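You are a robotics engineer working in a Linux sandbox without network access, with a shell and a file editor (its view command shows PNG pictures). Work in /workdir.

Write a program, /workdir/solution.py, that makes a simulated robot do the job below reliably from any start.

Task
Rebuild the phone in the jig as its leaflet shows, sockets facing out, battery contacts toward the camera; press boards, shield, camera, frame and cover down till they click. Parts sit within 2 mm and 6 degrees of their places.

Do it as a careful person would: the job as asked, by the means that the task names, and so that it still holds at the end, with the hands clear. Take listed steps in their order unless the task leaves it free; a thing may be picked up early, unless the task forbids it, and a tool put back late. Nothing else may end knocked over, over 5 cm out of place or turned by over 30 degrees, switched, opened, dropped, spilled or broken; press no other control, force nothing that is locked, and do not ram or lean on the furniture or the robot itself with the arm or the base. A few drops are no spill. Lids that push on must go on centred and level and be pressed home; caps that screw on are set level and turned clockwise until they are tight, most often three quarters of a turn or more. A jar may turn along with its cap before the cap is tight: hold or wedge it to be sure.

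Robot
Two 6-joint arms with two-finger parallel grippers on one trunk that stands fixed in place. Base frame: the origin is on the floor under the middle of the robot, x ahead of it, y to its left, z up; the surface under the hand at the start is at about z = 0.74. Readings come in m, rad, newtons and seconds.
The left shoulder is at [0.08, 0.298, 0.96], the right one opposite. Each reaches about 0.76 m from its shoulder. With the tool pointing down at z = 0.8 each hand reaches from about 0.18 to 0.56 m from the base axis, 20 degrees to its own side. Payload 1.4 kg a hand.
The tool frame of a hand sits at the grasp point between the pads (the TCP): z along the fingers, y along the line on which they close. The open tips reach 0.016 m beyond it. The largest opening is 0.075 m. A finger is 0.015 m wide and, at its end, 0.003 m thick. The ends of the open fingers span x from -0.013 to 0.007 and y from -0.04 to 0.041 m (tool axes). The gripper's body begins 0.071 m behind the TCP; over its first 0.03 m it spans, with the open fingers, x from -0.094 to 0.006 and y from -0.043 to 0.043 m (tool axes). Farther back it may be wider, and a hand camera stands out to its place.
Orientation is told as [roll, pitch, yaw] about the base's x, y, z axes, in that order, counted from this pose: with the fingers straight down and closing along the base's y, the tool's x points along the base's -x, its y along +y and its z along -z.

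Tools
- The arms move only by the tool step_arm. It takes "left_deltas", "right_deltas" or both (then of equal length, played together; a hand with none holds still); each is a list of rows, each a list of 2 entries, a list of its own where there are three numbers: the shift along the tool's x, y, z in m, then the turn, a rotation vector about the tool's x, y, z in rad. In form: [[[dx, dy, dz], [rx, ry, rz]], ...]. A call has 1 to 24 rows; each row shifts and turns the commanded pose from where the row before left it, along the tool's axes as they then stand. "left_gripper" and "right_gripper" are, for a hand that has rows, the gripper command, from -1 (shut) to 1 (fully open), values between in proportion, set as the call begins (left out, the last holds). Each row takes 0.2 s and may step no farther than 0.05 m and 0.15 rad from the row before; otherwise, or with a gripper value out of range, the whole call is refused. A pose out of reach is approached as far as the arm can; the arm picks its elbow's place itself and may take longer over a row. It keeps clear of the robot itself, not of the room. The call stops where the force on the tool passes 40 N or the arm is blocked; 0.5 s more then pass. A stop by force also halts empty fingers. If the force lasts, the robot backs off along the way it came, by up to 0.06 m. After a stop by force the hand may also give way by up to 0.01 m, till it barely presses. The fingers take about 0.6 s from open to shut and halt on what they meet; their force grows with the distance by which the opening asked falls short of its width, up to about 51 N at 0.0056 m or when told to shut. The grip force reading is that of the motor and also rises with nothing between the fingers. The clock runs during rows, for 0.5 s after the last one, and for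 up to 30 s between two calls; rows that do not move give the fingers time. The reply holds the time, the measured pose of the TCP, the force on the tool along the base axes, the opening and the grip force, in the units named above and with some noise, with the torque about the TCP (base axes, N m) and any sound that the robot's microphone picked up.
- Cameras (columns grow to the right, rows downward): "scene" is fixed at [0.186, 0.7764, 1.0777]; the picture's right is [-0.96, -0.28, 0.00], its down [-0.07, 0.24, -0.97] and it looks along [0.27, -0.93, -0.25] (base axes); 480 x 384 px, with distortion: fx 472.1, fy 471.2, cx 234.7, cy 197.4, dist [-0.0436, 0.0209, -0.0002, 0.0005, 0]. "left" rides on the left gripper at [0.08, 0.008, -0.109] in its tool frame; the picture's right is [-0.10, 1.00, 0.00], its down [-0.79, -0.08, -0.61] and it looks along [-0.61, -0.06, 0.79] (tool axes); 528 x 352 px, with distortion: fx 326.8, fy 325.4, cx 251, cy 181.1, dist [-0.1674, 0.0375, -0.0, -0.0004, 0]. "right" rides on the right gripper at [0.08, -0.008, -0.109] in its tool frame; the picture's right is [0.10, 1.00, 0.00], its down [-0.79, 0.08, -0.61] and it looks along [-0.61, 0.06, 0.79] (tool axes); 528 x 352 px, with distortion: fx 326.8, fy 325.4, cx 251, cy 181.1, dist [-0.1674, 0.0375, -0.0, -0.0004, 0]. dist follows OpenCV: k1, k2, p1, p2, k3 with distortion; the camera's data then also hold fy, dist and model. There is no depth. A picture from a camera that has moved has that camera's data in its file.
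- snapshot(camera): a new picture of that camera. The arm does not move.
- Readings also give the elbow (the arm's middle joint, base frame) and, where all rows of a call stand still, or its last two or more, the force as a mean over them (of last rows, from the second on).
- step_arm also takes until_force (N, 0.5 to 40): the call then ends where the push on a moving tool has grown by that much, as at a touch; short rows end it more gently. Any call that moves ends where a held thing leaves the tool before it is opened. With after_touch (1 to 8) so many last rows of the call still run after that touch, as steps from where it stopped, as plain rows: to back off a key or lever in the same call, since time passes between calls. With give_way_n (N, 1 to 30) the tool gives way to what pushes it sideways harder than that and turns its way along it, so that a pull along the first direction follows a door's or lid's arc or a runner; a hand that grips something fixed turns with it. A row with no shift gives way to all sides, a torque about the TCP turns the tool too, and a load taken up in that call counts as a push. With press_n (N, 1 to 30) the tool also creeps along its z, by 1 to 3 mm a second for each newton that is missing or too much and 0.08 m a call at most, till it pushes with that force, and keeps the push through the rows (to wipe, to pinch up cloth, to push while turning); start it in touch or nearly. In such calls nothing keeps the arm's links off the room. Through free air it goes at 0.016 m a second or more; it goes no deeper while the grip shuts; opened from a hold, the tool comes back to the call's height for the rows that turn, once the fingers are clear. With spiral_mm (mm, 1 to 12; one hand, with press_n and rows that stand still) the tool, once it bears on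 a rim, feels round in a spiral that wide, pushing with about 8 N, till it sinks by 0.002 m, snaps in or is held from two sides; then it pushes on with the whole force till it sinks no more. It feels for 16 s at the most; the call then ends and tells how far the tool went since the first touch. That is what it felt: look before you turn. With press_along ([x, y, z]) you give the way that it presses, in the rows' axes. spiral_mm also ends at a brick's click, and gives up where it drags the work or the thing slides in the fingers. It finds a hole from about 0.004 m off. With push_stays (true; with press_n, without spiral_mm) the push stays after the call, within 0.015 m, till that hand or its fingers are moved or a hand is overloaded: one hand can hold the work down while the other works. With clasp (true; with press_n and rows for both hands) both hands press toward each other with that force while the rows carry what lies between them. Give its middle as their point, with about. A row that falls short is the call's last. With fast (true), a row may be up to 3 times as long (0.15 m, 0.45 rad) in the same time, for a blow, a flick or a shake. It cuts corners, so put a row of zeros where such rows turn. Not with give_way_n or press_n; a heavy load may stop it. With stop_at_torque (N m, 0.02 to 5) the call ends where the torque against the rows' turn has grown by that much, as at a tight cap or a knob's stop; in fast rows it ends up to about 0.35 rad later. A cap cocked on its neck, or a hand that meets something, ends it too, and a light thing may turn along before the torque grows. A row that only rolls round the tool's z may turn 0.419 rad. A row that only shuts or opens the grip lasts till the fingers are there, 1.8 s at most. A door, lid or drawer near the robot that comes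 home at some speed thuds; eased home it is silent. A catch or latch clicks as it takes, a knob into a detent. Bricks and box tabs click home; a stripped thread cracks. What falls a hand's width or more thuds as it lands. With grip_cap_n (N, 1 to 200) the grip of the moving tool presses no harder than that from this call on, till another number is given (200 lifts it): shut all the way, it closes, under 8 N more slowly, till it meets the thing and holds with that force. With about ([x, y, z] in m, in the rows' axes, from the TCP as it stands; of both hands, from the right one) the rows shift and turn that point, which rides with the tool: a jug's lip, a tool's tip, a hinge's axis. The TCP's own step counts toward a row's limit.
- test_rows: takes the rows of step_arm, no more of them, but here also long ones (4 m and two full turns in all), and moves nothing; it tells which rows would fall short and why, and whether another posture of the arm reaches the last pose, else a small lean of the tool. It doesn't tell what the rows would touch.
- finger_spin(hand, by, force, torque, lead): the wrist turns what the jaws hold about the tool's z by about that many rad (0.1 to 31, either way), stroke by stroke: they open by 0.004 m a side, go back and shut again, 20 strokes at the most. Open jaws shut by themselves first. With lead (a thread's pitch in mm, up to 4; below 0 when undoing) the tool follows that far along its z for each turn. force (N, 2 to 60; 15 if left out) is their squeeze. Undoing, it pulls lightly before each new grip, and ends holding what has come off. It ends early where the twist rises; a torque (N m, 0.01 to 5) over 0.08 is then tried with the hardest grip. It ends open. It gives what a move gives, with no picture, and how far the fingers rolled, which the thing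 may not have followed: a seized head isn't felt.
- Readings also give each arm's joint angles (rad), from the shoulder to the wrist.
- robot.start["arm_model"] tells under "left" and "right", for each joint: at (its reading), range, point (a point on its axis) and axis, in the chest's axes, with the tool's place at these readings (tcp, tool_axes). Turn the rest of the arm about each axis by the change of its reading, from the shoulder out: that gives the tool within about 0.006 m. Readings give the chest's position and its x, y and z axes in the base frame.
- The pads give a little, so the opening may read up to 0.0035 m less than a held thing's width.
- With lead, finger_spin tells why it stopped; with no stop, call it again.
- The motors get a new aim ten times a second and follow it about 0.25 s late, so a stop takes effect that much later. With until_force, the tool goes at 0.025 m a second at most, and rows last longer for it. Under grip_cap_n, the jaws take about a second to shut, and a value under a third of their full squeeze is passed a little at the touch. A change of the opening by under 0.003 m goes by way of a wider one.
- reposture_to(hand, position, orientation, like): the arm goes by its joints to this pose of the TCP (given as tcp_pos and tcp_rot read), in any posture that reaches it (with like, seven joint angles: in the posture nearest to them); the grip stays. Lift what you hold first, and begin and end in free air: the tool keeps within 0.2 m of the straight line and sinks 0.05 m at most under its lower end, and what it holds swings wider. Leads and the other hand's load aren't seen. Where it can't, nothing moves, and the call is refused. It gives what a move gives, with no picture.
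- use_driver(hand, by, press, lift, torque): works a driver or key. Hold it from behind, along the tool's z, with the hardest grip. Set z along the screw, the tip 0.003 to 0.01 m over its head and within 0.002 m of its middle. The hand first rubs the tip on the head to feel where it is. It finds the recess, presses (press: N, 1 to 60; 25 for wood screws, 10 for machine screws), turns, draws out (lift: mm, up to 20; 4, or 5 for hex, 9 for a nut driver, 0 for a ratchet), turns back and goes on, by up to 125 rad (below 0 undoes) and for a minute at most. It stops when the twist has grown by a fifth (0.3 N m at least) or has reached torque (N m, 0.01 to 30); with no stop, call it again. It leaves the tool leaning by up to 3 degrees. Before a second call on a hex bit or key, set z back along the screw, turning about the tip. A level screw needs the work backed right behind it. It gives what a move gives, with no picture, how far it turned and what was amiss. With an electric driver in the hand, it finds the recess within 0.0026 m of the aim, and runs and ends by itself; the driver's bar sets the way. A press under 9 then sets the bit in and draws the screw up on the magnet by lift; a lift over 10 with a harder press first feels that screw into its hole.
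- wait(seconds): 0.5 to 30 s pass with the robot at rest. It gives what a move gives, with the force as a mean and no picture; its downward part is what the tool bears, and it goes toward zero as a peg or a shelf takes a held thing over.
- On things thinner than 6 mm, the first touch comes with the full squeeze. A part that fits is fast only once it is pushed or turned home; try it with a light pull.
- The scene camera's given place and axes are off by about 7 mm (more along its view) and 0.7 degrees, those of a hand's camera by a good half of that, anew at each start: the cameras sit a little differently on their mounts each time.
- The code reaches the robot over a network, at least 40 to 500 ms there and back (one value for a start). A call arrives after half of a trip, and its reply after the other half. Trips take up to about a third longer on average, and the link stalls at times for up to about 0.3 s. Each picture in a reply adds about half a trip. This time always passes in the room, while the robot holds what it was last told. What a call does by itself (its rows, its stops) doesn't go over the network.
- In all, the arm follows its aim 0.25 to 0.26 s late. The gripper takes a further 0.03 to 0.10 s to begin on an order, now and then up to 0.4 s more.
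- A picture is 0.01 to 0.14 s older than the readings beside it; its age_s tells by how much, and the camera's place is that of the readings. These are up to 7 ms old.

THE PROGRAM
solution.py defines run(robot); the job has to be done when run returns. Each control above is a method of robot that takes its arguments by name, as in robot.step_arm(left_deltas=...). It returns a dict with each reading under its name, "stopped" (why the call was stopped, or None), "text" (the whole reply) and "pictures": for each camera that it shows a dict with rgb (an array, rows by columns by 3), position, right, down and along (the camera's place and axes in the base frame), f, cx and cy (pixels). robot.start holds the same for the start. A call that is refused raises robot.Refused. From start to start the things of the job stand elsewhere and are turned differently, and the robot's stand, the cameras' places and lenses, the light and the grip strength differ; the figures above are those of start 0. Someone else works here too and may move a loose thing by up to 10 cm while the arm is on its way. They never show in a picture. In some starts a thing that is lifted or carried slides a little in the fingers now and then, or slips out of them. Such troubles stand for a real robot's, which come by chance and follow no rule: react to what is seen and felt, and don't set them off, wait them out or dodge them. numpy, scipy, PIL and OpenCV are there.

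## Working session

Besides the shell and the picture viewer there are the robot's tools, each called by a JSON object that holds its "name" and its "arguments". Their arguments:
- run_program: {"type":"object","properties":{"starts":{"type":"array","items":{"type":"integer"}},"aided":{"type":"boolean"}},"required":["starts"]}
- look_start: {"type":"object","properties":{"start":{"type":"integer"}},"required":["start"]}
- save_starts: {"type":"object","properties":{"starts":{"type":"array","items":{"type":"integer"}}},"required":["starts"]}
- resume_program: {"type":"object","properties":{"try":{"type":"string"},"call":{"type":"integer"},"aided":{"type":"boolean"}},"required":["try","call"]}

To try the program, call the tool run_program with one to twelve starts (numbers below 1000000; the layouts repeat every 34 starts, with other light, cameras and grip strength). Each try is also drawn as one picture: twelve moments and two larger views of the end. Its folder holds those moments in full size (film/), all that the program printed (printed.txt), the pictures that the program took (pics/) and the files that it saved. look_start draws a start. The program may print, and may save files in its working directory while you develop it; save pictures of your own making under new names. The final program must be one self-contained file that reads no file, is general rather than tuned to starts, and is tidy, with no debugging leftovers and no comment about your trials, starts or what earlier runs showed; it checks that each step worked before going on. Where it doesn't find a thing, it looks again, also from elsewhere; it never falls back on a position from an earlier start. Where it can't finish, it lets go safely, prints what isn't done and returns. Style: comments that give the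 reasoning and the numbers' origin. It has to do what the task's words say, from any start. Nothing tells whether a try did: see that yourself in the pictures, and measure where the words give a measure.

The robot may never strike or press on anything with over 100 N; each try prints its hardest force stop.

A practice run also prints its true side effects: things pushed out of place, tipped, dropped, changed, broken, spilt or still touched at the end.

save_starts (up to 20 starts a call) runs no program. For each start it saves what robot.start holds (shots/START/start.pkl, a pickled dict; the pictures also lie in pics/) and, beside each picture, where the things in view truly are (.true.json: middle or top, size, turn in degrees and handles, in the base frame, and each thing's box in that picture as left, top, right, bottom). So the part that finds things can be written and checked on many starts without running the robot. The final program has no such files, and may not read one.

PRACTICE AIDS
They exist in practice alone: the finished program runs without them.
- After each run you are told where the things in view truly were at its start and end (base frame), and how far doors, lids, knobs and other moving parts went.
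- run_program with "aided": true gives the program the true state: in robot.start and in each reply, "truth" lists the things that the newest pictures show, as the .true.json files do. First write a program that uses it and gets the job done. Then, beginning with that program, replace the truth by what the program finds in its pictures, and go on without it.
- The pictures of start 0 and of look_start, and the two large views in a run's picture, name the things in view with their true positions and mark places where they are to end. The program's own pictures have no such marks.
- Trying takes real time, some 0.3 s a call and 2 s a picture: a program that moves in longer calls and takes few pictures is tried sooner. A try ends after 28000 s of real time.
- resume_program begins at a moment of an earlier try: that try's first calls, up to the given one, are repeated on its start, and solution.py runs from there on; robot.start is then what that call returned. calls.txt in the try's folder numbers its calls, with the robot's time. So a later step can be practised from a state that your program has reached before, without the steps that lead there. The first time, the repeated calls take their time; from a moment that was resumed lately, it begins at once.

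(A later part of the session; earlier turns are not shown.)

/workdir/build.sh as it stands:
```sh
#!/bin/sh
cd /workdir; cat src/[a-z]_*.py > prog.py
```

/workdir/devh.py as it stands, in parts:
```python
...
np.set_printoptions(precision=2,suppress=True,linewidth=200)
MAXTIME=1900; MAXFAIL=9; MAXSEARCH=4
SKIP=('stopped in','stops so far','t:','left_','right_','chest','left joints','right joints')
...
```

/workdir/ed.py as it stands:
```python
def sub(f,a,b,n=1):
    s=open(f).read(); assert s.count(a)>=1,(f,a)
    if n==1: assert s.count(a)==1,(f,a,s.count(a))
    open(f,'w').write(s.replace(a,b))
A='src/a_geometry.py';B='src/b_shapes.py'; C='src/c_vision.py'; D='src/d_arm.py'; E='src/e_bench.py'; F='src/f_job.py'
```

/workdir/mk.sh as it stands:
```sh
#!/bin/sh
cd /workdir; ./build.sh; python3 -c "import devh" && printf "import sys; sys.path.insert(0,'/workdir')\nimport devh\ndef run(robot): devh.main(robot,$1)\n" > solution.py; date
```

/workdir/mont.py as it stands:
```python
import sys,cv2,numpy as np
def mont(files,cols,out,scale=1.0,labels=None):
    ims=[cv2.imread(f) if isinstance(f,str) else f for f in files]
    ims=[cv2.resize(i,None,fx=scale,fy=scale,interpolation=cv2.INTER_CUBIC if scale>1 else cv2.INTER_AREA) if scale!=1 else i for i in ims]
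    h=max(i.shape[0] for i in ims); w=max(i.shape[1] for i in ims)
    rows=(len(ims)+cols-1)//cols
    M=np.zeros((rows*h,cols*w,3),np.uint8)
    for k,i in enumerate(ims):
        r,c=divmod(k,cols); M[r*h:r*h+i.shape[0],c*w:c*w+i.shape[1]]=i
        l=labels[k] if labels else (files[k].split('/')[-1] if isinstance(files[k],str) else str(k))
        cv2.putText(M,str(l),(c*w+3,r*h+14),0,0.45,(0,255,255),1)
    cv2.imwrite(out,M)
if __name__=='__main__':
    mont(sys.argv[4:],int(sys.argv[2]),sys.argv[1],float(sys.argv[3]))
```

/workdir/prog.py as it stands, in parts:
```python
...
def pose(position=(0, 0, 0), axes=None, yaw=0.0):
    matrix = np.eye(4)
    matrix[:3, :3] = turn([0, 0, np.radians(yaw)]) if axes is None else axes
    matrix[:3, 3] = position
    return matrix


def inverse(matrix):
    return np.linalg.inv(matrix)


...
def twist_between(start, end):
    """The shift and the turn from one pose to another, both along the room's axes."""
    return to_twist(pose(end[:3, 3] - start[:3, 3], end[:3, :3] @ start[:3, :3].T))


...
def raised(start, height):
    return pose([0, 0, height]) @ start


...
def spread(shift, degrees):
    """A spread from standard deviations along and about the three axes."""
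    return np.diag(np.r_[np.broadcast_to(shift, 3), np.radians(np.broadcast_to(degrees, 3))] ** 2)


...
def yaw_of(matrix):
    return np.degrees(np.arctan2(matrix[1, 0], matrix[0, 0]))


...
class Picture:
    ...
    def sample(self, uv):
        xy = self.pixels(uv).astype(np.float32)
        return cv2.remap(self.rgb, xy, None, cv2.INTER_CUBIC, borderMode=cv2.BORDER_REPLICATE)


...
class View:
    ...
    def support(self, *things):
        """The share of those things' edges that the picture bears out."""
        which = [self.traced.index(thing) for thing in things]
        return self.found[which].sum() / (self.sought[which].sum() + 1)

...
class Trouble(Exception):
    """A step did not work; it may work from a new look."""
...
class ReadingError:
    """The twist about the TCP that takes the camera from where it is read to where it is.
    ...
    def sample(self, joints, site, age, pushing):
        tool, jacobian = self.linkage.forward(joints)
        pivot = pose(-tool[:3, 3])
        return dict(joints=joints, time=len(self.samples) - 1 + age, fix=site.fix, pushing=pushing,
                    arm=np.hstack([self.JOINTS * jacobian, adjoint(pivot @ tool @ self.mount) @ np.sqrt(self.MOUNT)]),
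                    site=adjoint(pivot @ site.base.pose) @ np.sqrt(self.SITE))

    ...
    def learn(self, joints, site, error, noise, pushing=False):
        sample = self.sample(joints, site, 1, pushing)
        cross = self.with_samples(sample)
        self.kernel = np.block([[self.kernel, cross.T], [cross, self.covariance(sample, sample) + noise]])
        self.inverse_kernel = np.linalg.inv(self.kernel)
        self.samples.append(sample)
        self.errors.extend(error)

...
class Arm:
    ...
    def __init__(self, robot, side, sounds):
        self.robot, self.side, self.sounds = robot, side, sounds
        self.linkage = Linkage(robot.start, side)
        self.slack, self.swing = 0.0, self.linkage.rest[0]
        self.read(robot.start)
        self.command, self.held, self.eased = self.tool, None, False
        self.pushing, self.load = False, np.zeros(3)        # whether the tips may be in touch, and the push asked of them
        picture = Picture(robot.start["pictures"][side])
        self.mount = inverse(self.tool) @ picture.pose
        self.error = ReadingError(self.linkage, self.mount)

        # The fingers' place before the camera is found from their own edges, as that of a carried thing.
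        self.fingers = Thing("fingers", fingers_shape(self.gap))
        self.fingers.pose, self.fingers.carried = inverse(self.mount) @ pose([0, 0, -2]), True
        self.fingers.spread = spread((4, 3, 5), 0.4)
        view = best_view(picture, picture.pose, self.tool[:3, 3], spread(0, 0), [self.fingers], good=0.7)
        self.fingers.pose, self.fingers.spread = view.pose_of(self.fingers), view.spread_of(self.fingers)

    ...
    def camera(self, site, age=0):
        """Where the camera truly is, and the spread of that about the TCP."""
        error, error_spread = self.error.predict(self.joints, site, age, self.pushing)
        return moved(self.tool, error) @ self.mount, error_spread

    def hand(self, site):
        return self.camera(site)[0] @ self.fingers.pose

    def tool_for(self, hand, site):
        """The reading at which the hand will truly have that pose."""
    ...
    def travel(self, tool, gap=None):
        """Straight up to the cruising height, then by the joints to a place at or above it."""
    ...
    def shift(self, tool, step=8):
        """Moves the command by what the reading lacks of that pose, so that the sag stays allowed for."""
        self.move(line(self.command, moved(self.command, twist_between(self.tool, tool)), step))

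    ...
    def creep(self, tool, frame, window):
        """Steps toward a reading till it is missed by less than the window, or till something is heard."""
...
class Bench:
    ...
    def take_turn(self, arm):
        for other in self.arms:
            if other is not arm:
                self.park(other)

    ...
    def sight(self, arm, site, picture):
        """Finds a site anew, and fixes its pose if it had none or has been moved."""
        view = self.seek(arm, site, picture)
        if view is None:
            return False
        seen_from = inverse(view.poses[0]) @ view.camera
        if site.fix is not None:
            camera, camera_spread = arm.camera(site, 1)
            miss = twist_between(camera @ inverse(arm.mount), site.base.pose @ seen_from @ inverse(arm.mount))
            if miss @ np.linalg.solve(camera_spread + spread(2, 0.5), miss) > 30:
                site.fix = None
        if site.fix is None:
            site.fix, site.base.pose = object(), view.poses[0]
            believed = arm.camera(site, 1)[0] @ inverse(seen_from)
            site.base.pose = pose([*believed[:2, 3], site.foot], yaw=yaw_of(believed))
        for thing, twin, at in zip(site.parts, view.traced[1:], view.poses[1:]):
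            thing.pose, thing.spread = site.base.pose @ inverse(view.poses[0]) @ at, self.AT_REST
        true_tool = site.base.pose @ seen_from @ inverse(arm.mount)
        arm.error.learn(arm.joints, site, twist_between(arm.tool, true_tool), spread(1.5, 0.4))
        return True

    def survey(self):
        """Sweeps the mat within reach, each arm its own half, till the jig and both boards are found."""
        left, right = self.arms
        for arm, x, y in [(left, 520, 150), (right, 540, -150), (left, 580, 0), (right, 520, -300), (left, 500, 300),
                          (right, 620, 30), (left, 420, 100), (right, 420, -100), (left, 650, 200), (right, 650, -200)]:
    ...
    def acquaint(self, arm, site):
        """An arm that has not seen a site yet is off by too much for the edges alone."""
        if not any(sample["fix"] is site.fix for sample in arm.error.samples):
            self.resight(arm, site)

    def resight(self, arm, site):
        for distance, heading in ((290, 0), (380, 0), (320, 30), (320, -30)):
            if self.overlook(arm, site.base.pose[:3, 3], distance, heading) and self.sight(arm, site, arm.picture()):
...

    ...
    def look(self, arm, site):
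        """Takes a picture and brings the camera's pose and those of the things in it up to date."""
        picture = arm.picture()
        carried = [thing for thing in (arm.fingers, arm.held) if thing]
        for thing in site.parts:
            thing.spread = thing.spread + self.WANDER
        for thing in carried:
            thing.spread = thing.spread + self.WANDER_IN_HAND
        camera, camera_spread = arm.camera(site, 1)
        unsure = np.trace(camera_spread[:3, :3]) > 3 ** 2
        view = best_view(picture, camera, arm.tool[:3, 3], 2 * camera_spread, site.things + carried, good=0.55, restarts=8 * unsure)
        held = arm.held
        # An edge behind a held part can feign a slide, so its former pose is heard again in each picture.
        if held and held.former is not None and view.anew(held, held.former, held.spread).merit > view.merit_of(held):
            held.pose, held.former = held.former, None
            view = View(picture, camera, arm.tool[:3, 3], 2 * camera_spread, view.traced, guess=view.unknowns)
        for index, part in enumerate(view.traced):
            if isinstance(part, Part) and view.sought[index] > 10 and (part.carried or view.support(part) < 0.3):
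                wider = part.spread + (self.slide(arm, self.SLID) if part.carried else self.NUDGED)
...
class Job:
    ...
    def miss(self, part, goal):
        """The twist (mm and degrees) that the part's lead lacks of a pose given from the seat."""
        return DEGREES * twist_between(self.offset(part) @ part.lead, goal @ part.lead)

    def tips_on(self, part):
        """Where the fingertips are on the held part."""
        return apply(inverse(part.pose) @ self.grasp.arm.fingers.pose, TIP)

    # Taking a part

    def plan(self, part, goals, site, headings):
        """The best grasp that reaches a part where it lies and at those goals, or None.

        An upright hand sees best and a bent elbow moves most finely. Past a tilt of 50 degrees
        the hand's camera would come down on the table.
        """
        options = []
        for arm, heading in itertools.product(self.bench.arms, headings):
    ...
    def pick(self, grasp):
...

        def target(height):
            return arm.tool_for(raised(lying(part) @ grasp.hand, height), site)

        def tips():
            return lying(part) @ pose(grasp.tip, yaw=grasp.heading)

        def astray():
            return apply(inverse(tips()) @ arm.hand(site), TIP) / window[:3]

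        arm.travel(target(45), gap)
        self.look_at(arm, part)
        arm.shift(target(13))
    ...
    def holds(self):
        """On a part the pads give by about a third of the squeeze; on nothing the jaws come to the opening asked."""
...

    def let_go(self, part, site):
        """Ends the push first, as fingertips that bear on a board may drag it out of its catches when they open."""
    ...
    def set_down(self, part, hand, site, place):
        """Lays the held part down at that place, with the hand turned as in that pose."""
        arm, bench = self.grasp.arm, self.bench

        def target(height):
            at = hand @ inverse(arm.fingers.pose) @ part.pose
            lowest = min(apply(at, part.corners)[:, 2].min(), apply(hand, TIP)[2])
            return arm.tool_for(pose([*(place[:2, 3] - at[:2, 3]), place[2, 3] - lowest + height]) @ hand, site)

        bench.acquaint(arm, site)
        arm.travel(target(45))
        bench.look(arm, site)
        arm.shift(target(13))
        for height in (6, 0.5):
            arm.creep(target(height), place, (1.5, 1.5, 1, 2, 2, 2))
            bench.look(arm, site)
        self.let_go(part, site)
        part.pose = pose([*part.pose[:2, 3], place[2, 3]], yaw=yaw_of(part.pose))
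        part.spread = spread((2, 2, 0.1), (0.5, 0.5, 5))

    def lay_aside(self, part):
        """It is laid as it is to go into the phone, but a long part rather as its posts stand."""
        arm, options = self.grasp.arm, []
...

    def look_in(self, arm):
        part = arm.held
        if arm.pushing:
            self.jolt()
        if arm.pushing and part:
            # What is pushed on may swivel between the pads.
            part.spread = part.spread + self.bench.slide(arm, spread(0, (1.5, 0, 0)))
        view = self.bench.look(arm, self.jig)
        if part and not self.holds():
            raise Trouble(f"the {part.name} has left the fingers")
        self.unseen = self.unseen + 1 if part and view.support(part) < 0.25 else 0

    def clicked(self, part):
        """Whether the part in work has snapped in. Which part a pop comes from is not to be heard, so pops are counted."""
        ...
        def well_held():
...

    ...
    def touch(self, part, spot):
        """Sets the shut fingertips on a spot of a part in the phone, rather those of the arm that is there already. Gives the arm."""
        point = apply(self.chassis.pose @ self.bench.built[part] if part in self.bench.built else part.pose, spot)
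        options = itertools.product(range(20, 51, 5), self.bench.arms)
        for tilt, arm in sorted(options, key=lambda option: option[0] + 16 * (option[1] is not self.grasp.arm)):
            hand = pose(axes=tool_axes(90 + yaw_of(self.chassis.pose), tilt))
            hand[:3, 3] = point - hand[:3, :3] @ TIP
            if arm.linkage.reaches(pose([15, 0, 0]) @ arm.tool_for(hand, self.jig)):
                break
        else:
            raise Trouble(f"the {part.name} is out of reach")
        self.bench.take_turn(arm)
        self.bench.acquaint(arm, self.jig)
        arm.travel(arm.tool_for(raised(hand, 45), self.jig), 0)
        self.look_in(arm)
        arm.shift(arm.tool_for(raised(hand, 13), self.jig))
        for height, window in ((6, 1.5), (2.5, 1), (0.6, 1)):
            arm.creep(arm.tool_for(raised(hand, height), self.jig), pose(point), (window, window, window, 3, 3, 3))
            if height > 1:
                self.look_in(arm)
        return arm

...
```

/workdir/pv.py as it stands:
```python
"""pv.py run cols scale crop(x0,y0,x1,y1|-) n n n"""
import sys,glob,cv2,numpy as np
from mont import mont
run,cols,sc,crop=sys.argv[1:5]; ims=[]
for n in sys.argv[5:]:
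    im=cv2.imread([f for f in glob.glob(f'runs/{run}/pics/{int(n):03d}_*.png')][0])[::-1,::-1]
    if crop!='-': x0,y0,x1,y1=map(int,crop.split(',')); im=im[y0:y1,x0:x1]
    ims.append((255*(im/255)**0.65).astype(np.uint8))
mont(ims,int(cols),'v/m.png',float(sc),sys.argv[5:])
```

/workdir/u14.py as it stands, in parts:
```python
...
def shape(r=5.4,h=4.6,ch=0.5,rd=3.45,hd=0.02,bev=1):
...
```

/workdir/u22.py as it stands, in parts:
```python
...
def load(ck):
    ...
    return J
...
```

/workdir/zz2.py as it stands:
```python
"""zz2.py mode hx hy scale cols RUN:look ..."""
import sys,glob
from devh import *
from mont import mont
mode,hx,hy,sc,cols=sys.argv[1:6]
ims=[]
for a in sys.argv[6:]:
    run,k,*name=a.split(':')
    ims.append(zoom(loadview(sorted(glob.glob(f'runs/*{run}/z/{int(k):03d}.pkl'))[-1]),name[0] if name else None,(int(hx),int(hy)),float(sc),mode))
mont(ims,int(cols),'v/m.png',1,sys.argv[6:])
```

```bash
cd /workdir; sed -n 150,200p devh.py; sed -i 's/^MAXTIME=1900/MAXTIME=110/' devh.py; ./mk.sh ""
```

```text
    J.__dict__.setdefault('unseen',0); J.__dict__.setdefault('askew',False)
    Q={q.name:q for q in make_parts()}
    for p in J.bench.parts:
        q=Q[p.name]
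        p.__dict__.setdefault('barred',[]); p.__dict__.setdefault('alike',q.alike); p.__dict__.setdefault('mistaken',[]); p.__dict__.setdefault('former',None); p.__dict__.setdefault('misses',0); p.__dict__.setdefault('sprung',False); p.lid,p.press,p.hold=q.lid,q.press,q.hold; p.seat,p.rim,p.round,p.tips,p.stacked=q.seat,q.rim,q.round,q.tips,q.stacked
    return R,J
def main(robot,ck=None,which=range(10)):
    if ck: R,J=restore(robot,ck); instrument(R)
    else: R=Rob(robot); instrument(R); J=Job(R)
    Job.missing=lambda J: [J.bench.parts[i] for i in which if J.bench.parts[i] not in J.bench.built]
    try:
        if not ck: J.bench.survey()
        for _ in range(20):
            m=[J.bench.parts[i] for i in which if J.bench.parts[i] not in J.bench.built]
            if m: J.install(m[0])
        if len(which)==10: J.withdraw()
    except Exception: traceback.print_exc(file=sys.stdout)
    print('POPPED',J.popped,'missing',[p.name for p in J.missing()])
    print(f'END calls {R.n} real {time.time()-R.t0:.0f}'); print('\n'*3000)
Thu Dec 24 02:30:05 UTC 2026
```

{"name": "run_program", "arguments": {"starts": [247], "aided": true}}

```text
start 247: the program ran to its end; ended at 58 s after 30 calls; force stops 0; side effects: ph board is still touched; picture: runs/080_start247/film.png
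truly, at the start (base frame, m): blue earphone socket middle [0.536, 0.137, 0.756], turned -104.0 degrees; round gold buzzer motor middle [0.512, 0.044, 0.756], turned -104.0 degrees; black ringer speaker middle [0.472, 0.072, 0.756], turned -104.0 degrees; slim black battery middle [0.431, -0.288, 0.757], turned 3.0 degrees; teal logic board middle [0.585, 0.114, 0.756], turned -104.0 degrees; silver shield cover middle [0.582, 0.032, 0.753], turned -104.0 degrees; square camera module middle [0.524, 0.09, 0.758], turned -104.0 degrees; green port board middle [0.488, 0.134, 0.756], turned -104.0 degrees; white middle frame middle [0.532, -0.237, 0.755], turned -87.0 degrees; red back cover middle [0.534, -0.329, 0.755], turned -87.0 degrees; stripped grey chassis middle [0.523, -0.102, 0.767], turned -90.0 degrees; cracked display middle [0.453, 0.303, 0.756], turned -90.0 degrees; black spares board middle [0.453, 0.303, 0.747], turned -90.0 degrees; grey parts board middle [0.507, -0.284, 0.749], turned -87.0 degrees; white parts board middle [0.536, 0.079, 0.747], turned -104.0 degrees; red scrap tray middle [0.578, 0.288, 0.75], turned -90.0 degrees
truly, at the end (base frame, m): blue earphone socket middle [0.536, 0.137, 0.756], turned -104.0 degrees; round gold buzzer motor middle [0.512, 0.044, 0.756], turned -104.0 degrees; black ringer speaker middle [0.472, 0.072, 0.756], turned -104.0 degrees; slim black battery middle [0.431, -0.288, 0.757], turned 3.0 degrees; teal logic board middle [0.523, -0.094, 0.772], turned -90.0 degrees; silver shield cover middle [0.582, 0.032, 0.753], turned -104.0 degrees; square camera module middle [0.524, 0.09, 0.758], turned -104.0 degrees; green port board middle [0.488, 0.134, 0.756], turned -104.0 degrees; white middle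 frame middle [0.532, -0.237, 0.755], turned -87.0 degrees; red back cover middle [0.534, -0.329, 0.755], turned -87.0 degrees; stripped grey chassis middle [0.523, -0.102, 0.767], turned -90.0 degrees; grey parts board middle [0.507, -0.284, 0.749], turned -87.0 degrees; white parts board middle [0.536, 0.079, 0.747], turned -104.0 degrees; phone rebuild leaflet middle [0.814, -0.178, 0.873], turned -87.0 degrees; red scrap tray middle [0.578, 0.288, 0.75], turned -90.0 degrees; black spares board middle [0.453, 0.303, 0.747], turned -90.0 degrees
```

```bash
cd /workdir; cp old/prog_079.py solution.py
```

```text
(no output)
```

```bash
cd /workdir; grep -v '^$' runs/080_start247/printed.txt | cut -c1-260 | head -60; uptime; nproc
```

```text
 sight[3] left jig True (array([498., -87., 764.]), -91.1)
 sight[3] left white board True (array([540.,  81., 740.]), -106.3)
 sight[3] left grey board False 
 sight[6] right grey board True (array([ 510., -284.,  740.]), -89.5)
===== logic board
.ck 6 t=22.2 real=38
pick[6] logic board left 0 50
 look[9] l 0.1s lag0.8 q0.91 d [-14.   -0.5   3.5  -1.1  -0.2  -1. ] whi0.96 log0.92 shi0.77 fin0.71
 gain logi 0.74
  creep[13] (1.1 1.8 7.5) (0.2 2.3 4.2) (0.3 2.7 2.7) (0.2 1.9 1.0) rot [ 0.2 -0.   0.1]
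 look[14] l 0.2s lag0.9 q0.57 d [-0.2  0.8 -0.2 -0.1  0.2  0. ] whi0.64 log0.46 shi0.76 cam0.54 ear0.59 fin0.70
 gain logi 0.19
  creep[17] (-0.6 2.0 7.9) (-0.7 -0.1 2.7) (0.2 -0.7 0.8) (0.0 -0.5 0.3) rot [-0.7 -0.1  0.1]
 look[18] l 0.2s lag0.6 q0.58 d [ 0.1  0.3 -0.  -0.  -0.   0. ] whi0.62 log0.48 shi0.75 cam0.53 ear0.59 fin0.68
 gain logi 0.15
 look[20] l 0.2s lag0.6 q0.56 d [-0.1  0.3 -0.1 -0.  -0.   0.1] whi0.61 log0.46 shi0.73 cam0.53 ear0.57 fin0.64
  lift[24] F1.3 (-0.5 -0.2 -0.2|-1.6) (0.6 -0.1 2.9|-0.1) (3.6 -1.5 12.2|-1.0) (3.1 -1.1 30.9|-3.3)
picked[24] tip [-0.1 -1.5  1.2] rot [-1.2  0.3  0.1] 14.9
.ck 24 t=46.8 real=82
 look[26] l 1.7s lag1.3 q0.16 d [13.4 -4.2 11.5 -1.6 -0.3  1.5] jig0.03 cha0.18 fin0.69 log0.55
.look[26]  edge [-6.7 -3.7 34.  -1.9  1.7 -0. ] F [ 5.  -5.2 -1.9] tips [13.  13.3  1.2] 14.9
Traceback (most recent call last):
  File "/workdir/devh.py", line 164, in main
    if m: J.install(m[0])
          ~~~~~~~~~^^^^^^
  File "/workdir/devh.py", line 107, in g
    r=f(self,*a,**k)
  File "/workdir/prog.py", line 1922, in install
    self.insert(part)
    ~~~~~~~~~~~^^^^^^
  File "/workdir/devh.py", line 107, in g
    r=f(self,*a,**k)
  File "/workdir/prog.py", line 1723, in insert
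    if not self.hover(arm, part, part.rim + 1.1 if part.stacked else None):
           ~~~~~~~~~~^^^^^^^^^^^^^^^^^^^^^^^^^^^^^^^^^^^^^^^^^^^^^^^^^^^^^
  File "/workdir/devh.py", line 107, in g
    r=f(self,*a,**k)
  File "/workdir/prog.py", line 1605, in hover
    arm.creep(target(part.rim + 8), self.seat(part) @ part.lead, (1.5, 2, 2, 2, 2, 2))
    ~~~~~~~~~^^^^^^^^^^^^^^^^^^^^^^^^^^^^^^^^^^^^^^^^^^^^^^^^^^^^^^^^^^^^^^^^^^^^^^^^^
  File "/workdir/devh.py", line 70, in creep
    try: cr0(self,tool,frame,*a,**k)
         ~~~^^^^^^^^^^^^^^^^^^^^^^^^
  File "/workdir/prog.py", line 923, in creep
    self.step(miss, frame, np.array(window))
    ~~~~~~~~~^^^^^^^^^^^^^^^^^^^^^^^^^^^^^^^
  File "/workdir/prog.py", line 914, in step
    self.move(line(self.command, self.command_turned(0.8 * change), 5))
    ~~~~~~~~~^^^^^^^^^^^^^^^^^^^^^^^^^^^^^^^^^^^^^^^^^^^^^^^^^^^^^^^^^^
  File "/workdir/devh.py", line 68, in move
    def move(*aa,**kk): mv(*aa,**kk); tr.append(m())
                        ~~^^^^^^^^^^
  File "/workdir/prog.py", line 865, in move
    reply = self.robot.step_arm(**{self.side + "_deltas": rows}, **options)
  File "/workdir/devh.py", line 21, in f
    if time.time()-s.t0>MAXTIME: raise RuntimeError('out of real time')
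                                 ^^^^^^^^^^^^^^^^^^^^^^^^^^^^^^^^^^^^^^
RuntimeError: out of real time
POPPED 0 missing ['logic board', 'shield', 'buzzer', 'camera', 'earphone socket', 'port board', 'speaker', 'frame', 'battery', 'cover']
END calls 30 real 111
 02:34:39 up 21:58,  0 users,  load average: 0.04, 0.10, 0.54
2
```

```bash
cd /workdir; python3 - <<'E'
import glob,re
tot=0
for f in sorted(glob.glob('runs/07[5-8]_*/printed.txt')):
    out=[]
    for l in open(f):
        m=re.match(r' look\[(\d+)\] (\w) .*? q([\d.]+) d \[(.*?)\] (.*)',l)
        if m and ('jig' in m[5] or 'cha' in m[5]):
            tot+=1
            if float(m[3])<0.42: out.append(f"{m[1]}{m[2]}:{m[3]}"+('F' if 'fra' in m[5] else 'C' if 'cov' in m[5] else ''))
    if out: print(f[5:18],' '.join(out)[:230])
print(tot)
E
python3 zz2.py pd 260 170 1.5 1 080_start247:26; python3 - <<'E'
import cv2,glob
a=cv2.imread('/workdir/v/m.png'); b=cv2.imread(sorted(glob.glob('/workdir/runs/080_start247/pics/*_left.png'))[1])[::-1,::-1]
b=cv2.resize(b,None,fx=1.5,fy=1.5); import numpy as np
c=np.zeros((a.shape[0]+b.shape[0],max(a.shape[1],b.shape[1]),3),np.uint8); c[:a.shape[0],:a.shape[1]]=a; c[a.shape[0]:,:b.shape[1]]=b; cv2.imwrite('/workdir/v/m.png',c)
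E
grep -n "def best_view" -A32 src/c_vision.py
```

```text
075_start178/ 671r:0.39C 674r:0.39C
075_start185/ 636r:0.41C 648r:0.31C 657r:0.41C 669r:0.41C 677r:0.39C
078_start208/ 829r:0.40C 844r:0.39C 851r:0.41C
078_start213/ 34l:0.13 46l:0.20
078_start215/ 705r:0.29 745r:0.34 756r:0.24 768r:0.35 774r:0.35 780r:0.34 783r:0.35 786r:0.35 788r:0.34 790r:0.32 793r:0.31
078_start236/ 587r:0.41 593r:0.40 599r:0.39 605r:0.41
2700
290:def best_view(picture, camera, pivot, camera_spread, traced, others=(), good=0.6, restarts=6):
291-    """Edges are sought within 22 px only. So a poor fit is begun anew: from the camera's pose that it came to, else at random."""
292-    best = View(picture, camera, pivot, camera_spread, traced, others)
293-    judged = [thing for thing in traced if not thing.carried] or traced
294-    random, gained = np.random.default_rng(0), True
295-    for _ in range(restarts):
296-        if best.support(*judged) > good:
297-            break
298-        guess = 1.3 * random.standard_normal(best.unknowns.shape)
299-        if gained and camera_spread.any():
300-            guess[0], guess[1:] = best.unknowns[0], 0
301-        view = View(picture, camera, pivot, camera_spread, traced, others, guess)
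302-        gained, best = view.merit > best.merit + 5, max(best, view, key=lambda view: view.merit)
303-    return best
304-
305-
306-class Plan:
307-    """A picture redrawn as if from above, for a level plane; in it a thing of unknown place and turn can be sought."""
308-
309-    def __init__(self, picture, camera, hiding, limits, height, cell):
310-        self.camera, self.height, self.cell = camera, height, cell
311-        self.corner = np.array([limits[0], limits[2]], float)
312-        x, y = np.meshgrid(np.arange(limits[0], limits[1], cell), np.arange(limits[2], limits[3], cell))
313-        points = apply(inverse(camera), np.stack([x, y, np.full(x.shape, height)], -1))
314-        uv = picture.project(points)
315-        self.seen = picture.inside(uv) & (points[..., 2] > 30) & (cast(uv / picture.f, hiding)[2] < 0)
316-        self.seen = cv2.erode(self.seen.astype(np.uint8), np.ones((3, 3))) > 0
317-        self.rgb = cv2.GaussianBlur(picture.sample(uv), (0, 0), 0.7)
318-        self.rgb[~self.seen] = np.median(self.rgb[self.seen], axis=0) if self.seen.any() else 0
319-
320-    def paint(self, solids, at, slant, radius, ground):
321-        """The solids as this plan would show them round its middle cell, painted from the lowest up."""
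322-        size = 2 * radius + 1
```

View /workdir/v/m.png

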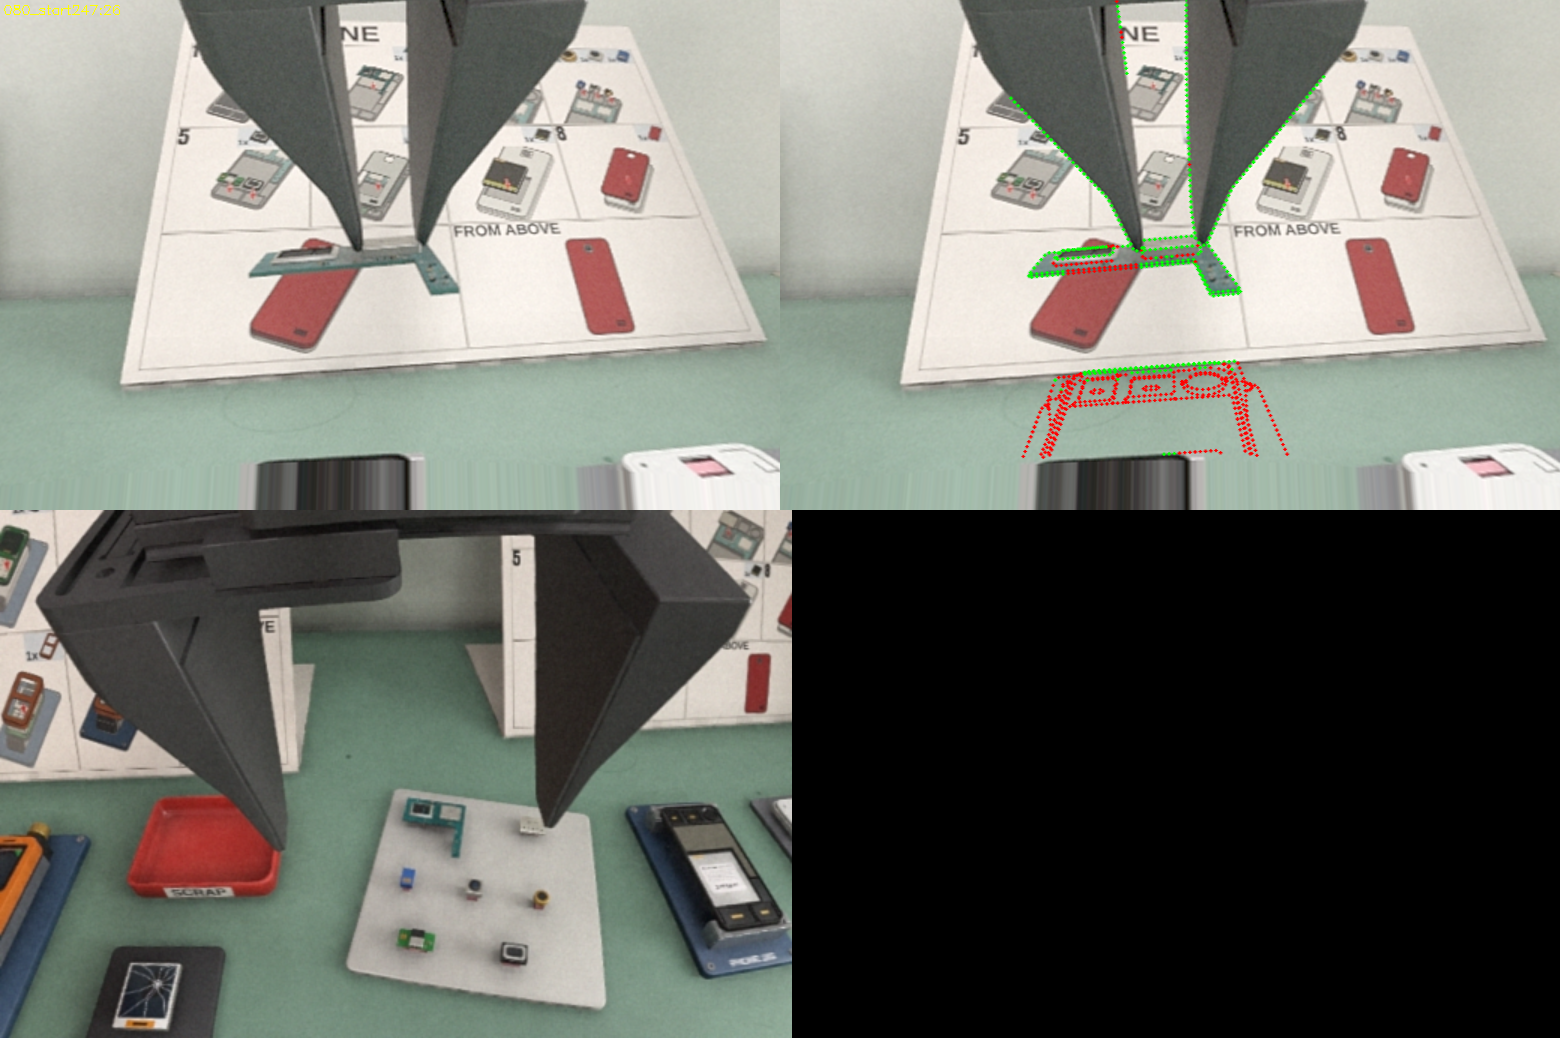

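```bash
cd /workdir; cat > e63.py <<'E'
from ed import *
sub(D,'''        self.error = ReadingError(self.linkage, self.mount)
''','''        self.error = ReadingError(self.linkage, self.mount)
        self.faced = []     # the fixes of the sites that it has had well in view
''')
sub(D,'''    def hand(self, site):
''','''    def unsure(self, site):
        """Whether the camera's place may be off by more than the 3 mm that the search for edges allows for."""
        return np.trace(self.camera(site, 1)[1][:3, :3]) > 3 ** 2

    def hand(self, site):
''')
sub(E,'''        unsure = np.trace(camera_spread[:3, :3]) > 3 ** 2
''','''        unsure = arm.unsure(site)
''')
sub(E,'''        arm.error.learn(arm.joints, site, twist_between(arm.tool, true_tool), spread(1.5, 0.4))
        return True
''','''        arm.error.learn(arm.joints, site, twist_between(arm.tool, true_tool), spread(1.5, 0.4))
        # Seen 25 degrees to the side, a site lies some 170 mm from the hand; a reading 6 degrees off then makes 18 mm.
        aside, _, ahead = inverse(seen_from)[:3, 3]
        if abs(aside) < np.tan(np.radians(25)) * ahead:
            arm.faced.append(site.fix)
        return True
''')
sub(E,'''        """An arm that has not seen a site yet is off by too much for the edges alone."""
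        if not any(sample["fix"] is site.fix for sample in arm.error.samples):
''','''        """An arm that has not had a site well in view yet is off by too much for the edges alone."""
        if site.fix not in arm.faced:
''')
sub(F,'''    # Taking a part
''','''    def arrive(self, arm, site, target, gap=None):
        """Takes the hand over a site, to the reading that target gives for a height, and looks.

        It may go lower only once its true place is known. A leaning camera has more of the site in view from farther back.
        """
        for back in (0, 60, 0):
            arm.travel(pose([-back, 0, 0]) @ target(45), gap)
            if (self.look_in(arm, site).trusted or not arm.unsure(site)) and not back:
                return
        self.bench.resight(arm, site)
        raise Trouble(f"the {site.base.name} was not where it was expected")

    # Taking a part
''')
sub(F,'''        arm.travel(target(45))
        bench.look(arm, site)
        arm.shift(target(13))
''','''        self.arrive(arm, site, target)
        arm.shift(target(13))
''')
sub(F,'''        self.let_go(part, site)
        part.pose = pose([*part.pose[:2, 3], place[2, 3]], yaw=yaw_of(part.pose))
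        part.spread = spread((2, 2, 0.1), (0.5, 0.5, 5))
''','''        try:
            self.let_go(part, site)
        finally:    # it comes to lie level also if the hand is stopped on its way up
            part.pose = pose([*part.pose[:2, 3], place[2, 3]], yaw=yaw_of(part.pose))
            part.spread = spread((2, 2, 0.1), (0.5, 0.5, 5))
''')
sub(F,'''    def look_in(self, arm):
        part = arm.held
''','''    def look_in(self, arm, site=None):
        """Looks at the jig, or at that site, and checks that a held part is still there. Gives the view."""
        part = arm.held
''')
sub(F,'''        view = self.bench.look(arm, self.jig)
        if part and not self.holds():
''','''        view = self.bench.look(arm, site or self.jig)
        if part and not self.holds():
''')
sub(F,'''        self.unseen = self.unseen + 1 if part and view.support(part) < 0.25 else 0
''','''        self.unseen = self.unseen + 1 if part and view.support(part) < 0.25 else 0
        return view
''')
sub(F,'''        arm.travel(target(45))
        self.look_in(arm)
        if not well_held():
''','''        self.arrive(arm, self.jig, target)
        if not well_held():
''')
sub(F,'''        self.bench.take_turn(arm)
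        self.bench.acquaint(arm, self.jig)
        arm.travel(arm.tool_for(raised(hand, 45), self.jig), 0)
        self.look_in(arm)
        arm.shift(arm.tool_for(raised(hand, 13), self.jig))
        for height, window in ((6, 1.5), (2.5, 1), (0.6, 1)):
            arm.creep(arm.tool_for(raised(hand, height), self.jig), pose(point), (window, window, window, 3, 3, 3))
''','''
        def target(height):
            return arm.tool_for(raised(hand, height), self.jig)

        self.bench.take_turn(arm)
        self.bench.acquaint(arm, self.jig)
        self.arrive(arm, self.jig, target, 0)
        arm.shift(target(13))
        for height, window in ((6, 1.5), (2.5, 1), (0.6, 1)):
            arm.creep(target(height), pose(point), (window, window, window, 3, 3, 3))
''')
E
python3 e63.py; ./build.sh; python3 -c "import prog"; python3 -m pyflakes prog.py 2>&1 | head
python3 - <<'E'
import pickle,re,glob
L=pickle.load(open('/workdir/layouts.pkl','rb'))
try:
    for k,v in (L.items() if isinstance(L,dict) else enumerate(L)):
        print(k,{n[:5]:x for n,x in v.items() if 'chassis' in n or 'white parts' in n})
except Exception as e: print(type(L),e,str(L)[:500])
for f in sorted(glob.glob('/workdir/runs/078_*/printed.txt')):
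    seen=set();o=[]
    for l in open(f):
        m=re.match(r' look\[(\d+)\] (\w) .*? q([\d.]+) d \[(.*?)\] (.*)',l)
        if m and 'jig' in m[5] and m[2] not in seen: seen.add(m[2]); o.append(f'{m[1]}{m[2]} q{m[3]} [{" ".join(m[4].split()[:3])}]')
    print(f[14:26],o)
E
```

```text
python3.13: No module named pyflakes
<class 'dict'> 'tuple' object has no attribute 'items' {0: (array([[ 2.22044605e-16,  1.00000000e+00,  0.00000000e+00,
         5.23000000e+02],
       [-1.00000000e+00,  2.22044605e-16, -0.00000000e+00,
         4.80000000e+01],
       [-0.00000000e+00,  0.00000000e+00,  1.00000000e+00,
         7.64000000e+02],
       [ 0.00000000e+00,  0.00000000e+00,  0.00000000e+00,
         1.00000000e+00]]), array([[-5.15038075e-01,  8.57167301e-01,  0.00000000e+00,
         4.63000000e+02],
       [-8.57167301e-01, -5.15038075e-01, -0.00000000e+00,
         
078_start196 ['30l q0.59 [0.3 0.7 -2.7]', '371r q0.72 [4.2 1.2 -1.1]']
078_start199 ['21l q0.51 [6.1 4.8 1.2]', '572r q0.68 [-2.2 -0. -1.3]']
078_start207 ['29l q0.54 [-0.4 1.8 -2.4]', '171r q0.64 [-0.9 -0.5 3.7]']
078_start208 ['27l q0.57 [2.5 2.5 -2.9]', '146r q0.62 [1.7 -0. 2.]']
078_start209 ['23l q0.57 [-2.1 0.3 -1.9]', '578r q0.77 [-1.9 0.5 -0.8]']
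078_start213 ['30l q0.66 [-4.2 -0.6 8.2]', '58r q0.59 [1.6 -0.9 -2.3]']
078_start215 ['29l q0.65 [-1.1 2. -5.6]', '156r q0.69 [1.1 1.5 -0.4]']
078_start216 ['34r q0.63 [0.4 1.4 0.5]', '278l q0.74 [1.4 10.9 -4.9]']
078_start218 ['44l q0.57 [2.6 3.7 -3.]', '204r q0.69 [-0.8 -1.4 2.3]']
078_start229 ['27l q0.56 [3.8 1.9 2.]']
078_start231 ['26l q0.54 [-2.6 0.8 -2.3]', '152r q0.67 [0.9 1.3 2.4]']
078_start236 ['19l q0.61 [-5.2 1.3 -3.2]', '579r q0.68 [0.5 0.8 -2.6]']
```

```bash
cd /workdir; grep -v '^$' runs/078_start213/printed.txt | sed -n 1,48p | cut -c1-230 | grep -v 'gain\|\.ck'; python3 zz2.py d 260 230 1 3 078_start213:30 078_start213:34 078_start213:46; cp v/m.png v/m1.png; python3 pv.py 079_start247 3 1 - 37 40 42; python3 - <<'E'
import cv2,numpy as np,pickle
a=cv2.imread('/workdir/v/m1.png'); b=cv2.imread('/workdir/v/m.png')
c=np.zeros((a.shape[0]+b.shape[0],max(a.shape[1],b.shape[1]),3),np.uint8); c[:a.shape[0],:a.shape[1]]=a; c[a.shape[0]:,:b.shape[1]]=b; cv2.imwrite('/workdir/v/m.png',c)
L=pickle.load(open('/workdir/layouts.pkl','rb'))
print({k:tuple(int(x) for x in v[0][:2,3]) for k,v in L.items()})
E
```

```text
 sight[3] left jig True (array([507., -92., 764.]), -91.3)
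 sight[3] left white board True (array([547.,  78., 740.]), -106.5)
 sight[3] left grey board False 
 sight[6] right grey board True (array([ 519., -281.,  740.]), -88.4)
===== logic board
pick[6] logic board left 0 50
 look[9] l 0.2s lag0.8 q0.74 d [-15.6   2.9  -3.5  -1.2   0.2  -0.8] whi0.83 log0.65 shi0.79 fin0.78
  creep[14] (0.8 0.6 8.0) (1.2 2.9 4.3) (0.4 2.2 1.9) (0.5 2.1 1.6) (0.1 1.3 0.0) rot [-0.1  0.2  0.2]
 look[15] l 0.3s lag0.9 q0.57 d [-1.7  1.3 -0.6 -0.2 -0.2 -0.1] whi0.64 log0.41 shi0.70 buz0.76 cam0.58 ear0.55 fin0.79
  creep[19] (-0.6 -0.3 6.5) (-0.8 -2.1 1.8) (-0.2 -2.8 -0.3) (-0.3 -1.4 0.5) (-0.1 -0.5 0.2) rot [-0.  -0.1  0.1]
 look[20] l 0.2s lag0.6 q0.59 d [-0.1 -0.   0.1  0.   0.   0. ] whi0.70 log0.40 shi0.69 buz0.74 cam0.55 ear0.44 por0.83 fin0.77
 look[22] l 0.3s lag0.8 q0.62 d [-0.2  0.2 -0.1 -0.  -0.  -0.1] whi0.72 log0.44 shi0.74 buz0.76 cam0.56 ear0.50 por0.82 fin0.79
  lift[26] F1.1 (0.7 -0.7 0.4|-0.3) (1.0 -1.5 2.5|-2.4) (5.1 -2.7 13.0|-1.8) (6.4 -3.2 33.7|-2.0)
picked[26] tip [-0.1 -0.6  1.2] rot [-0.7  0.9 -0.4] 15.2
 look[30] l 0.4s lag0.9 q0.66 d [-4.2 -0.6  8.2 -2.6 -2.1 -0.2] jig0.82 cha0.64 fin0.76 log0.52
.look[30]  edge [-5.4 -7.5 45.1 -0.2 -0.8 -0.3] F [ 2.  -2.1 -1.9] tips [13.  14.3  1.2] 15.2
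hover[30]  edge [-5.4 -7.5 45.1 -0.2 -0.8 -0.3] F [ 2.  -2.1 -1.9] tips [13.  14.3  1.2] 15.2
SETDOWN[30]
 look[34] l 0.4s lag0.9 q0.13 d [-0.5 -0.3 -5.   1.1  1.1 -0.1] jig0.08 cha0.14 fin0.76 log0.59
  creep[45] (0.9 2.2 11.4) (4.0 4.8 10.3) (4.3 5.5 9.2) (4.0 5.1 8.6) (4.0 5.0 8.7) (3.7 4.4 8.1) (3.7 4.5 8.0) (3.5 4.0 7.4) (3.4 4.0 7.4) (3.2 4.1 7.5) (3.0 3.8 7.5) rot [ 1.  -0.4  0.4]
 look[46] l 0.7s lag0.9 q0.20 d [ 7.9  1.1 -1.   1.1 -0.1 -0.6] jig0.36 cha0.17 fin0.75 log0.13
   [49] t=84.3 stopped in row 2 (left hand): the arm was blocked; the commanded pose is now the measured one []
stopped in row 2 (left hand): the arm was blocked; the commanded pose is now the measured one
RECOVER[49] 15.2
   TRUTH[49] logic board xy [ -0.  -15.8] yaw 2.0 tilt 0 [0.77, 0.774] chassis [0.523, -0.102, 0.767] -90.0
  lift[52] F1.4 (-3.2 -1.2 4.0|-1.9) (-3.5 -1.1 10.2|-1.5) (-3.4 -1.2 28.3|-1.9)
hover[52]  edge [  5.4 -18.3  45.    2.8  -2.6   0.9] F [-3.6  4.5 -1.9] tips [13.  14.4  1.3] 15.2
SETDOWN[52]
   [53] t=89.2 stopped in row 5 (left hand): the held thing left the tool; the commanded pose is now the measured one []
stopped in row 5 (left hand): the held thing left the tool; the commanded pose is now the measured one
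RECOVER[53] 12.200000000000001
   TRUTH[53] logic board xy [ -9.  -32.8] yaw 0.0 tilt 4 [0.767, 0.776] chassis [0.523, -0.102, 0.767] -90.0
SEARCH[53]
 sight[56] right jig True (array([507., -92., 764.]), -91.3)
 look[58] r 0.3s lag0.4 q0.59 d [ 1.6 -0.9 -2.3 -0.4  0.5 -0. ] jig0.68 cha0.55 fin0.85
FOUND[58] [485.3 -82.3 767.8   1.5   0.7 -90.6]
   TRUTH[58] logic board xy [ -9.  -32.8] yaw 0.0 tilt 4 [0.767, 0.776] chassis [0.523, -0.102, 0.767] -90.0
{0: (523, 48), 1: (523, -2), 2: (523, 48), 3: (573, -52), 4: (573, -52), 5: (573, 48), 6: (523, 48), 10: (523, 48), 11: (573, -52), 12: (573, -52), 13: (573, -52), 14: (573, -52), 15: (573, 98), 16: (523, -52), 17: (523, 48), 20: (523, -102), 21: (623, 48), 22: (523, -2), 24: (523, 48), 25: (573, 98), 26: (573, -2), 27: (573, -52), 30: (573, 98), 31: (523, -52), 32: (573, 98), 33: (523, -52)}
```

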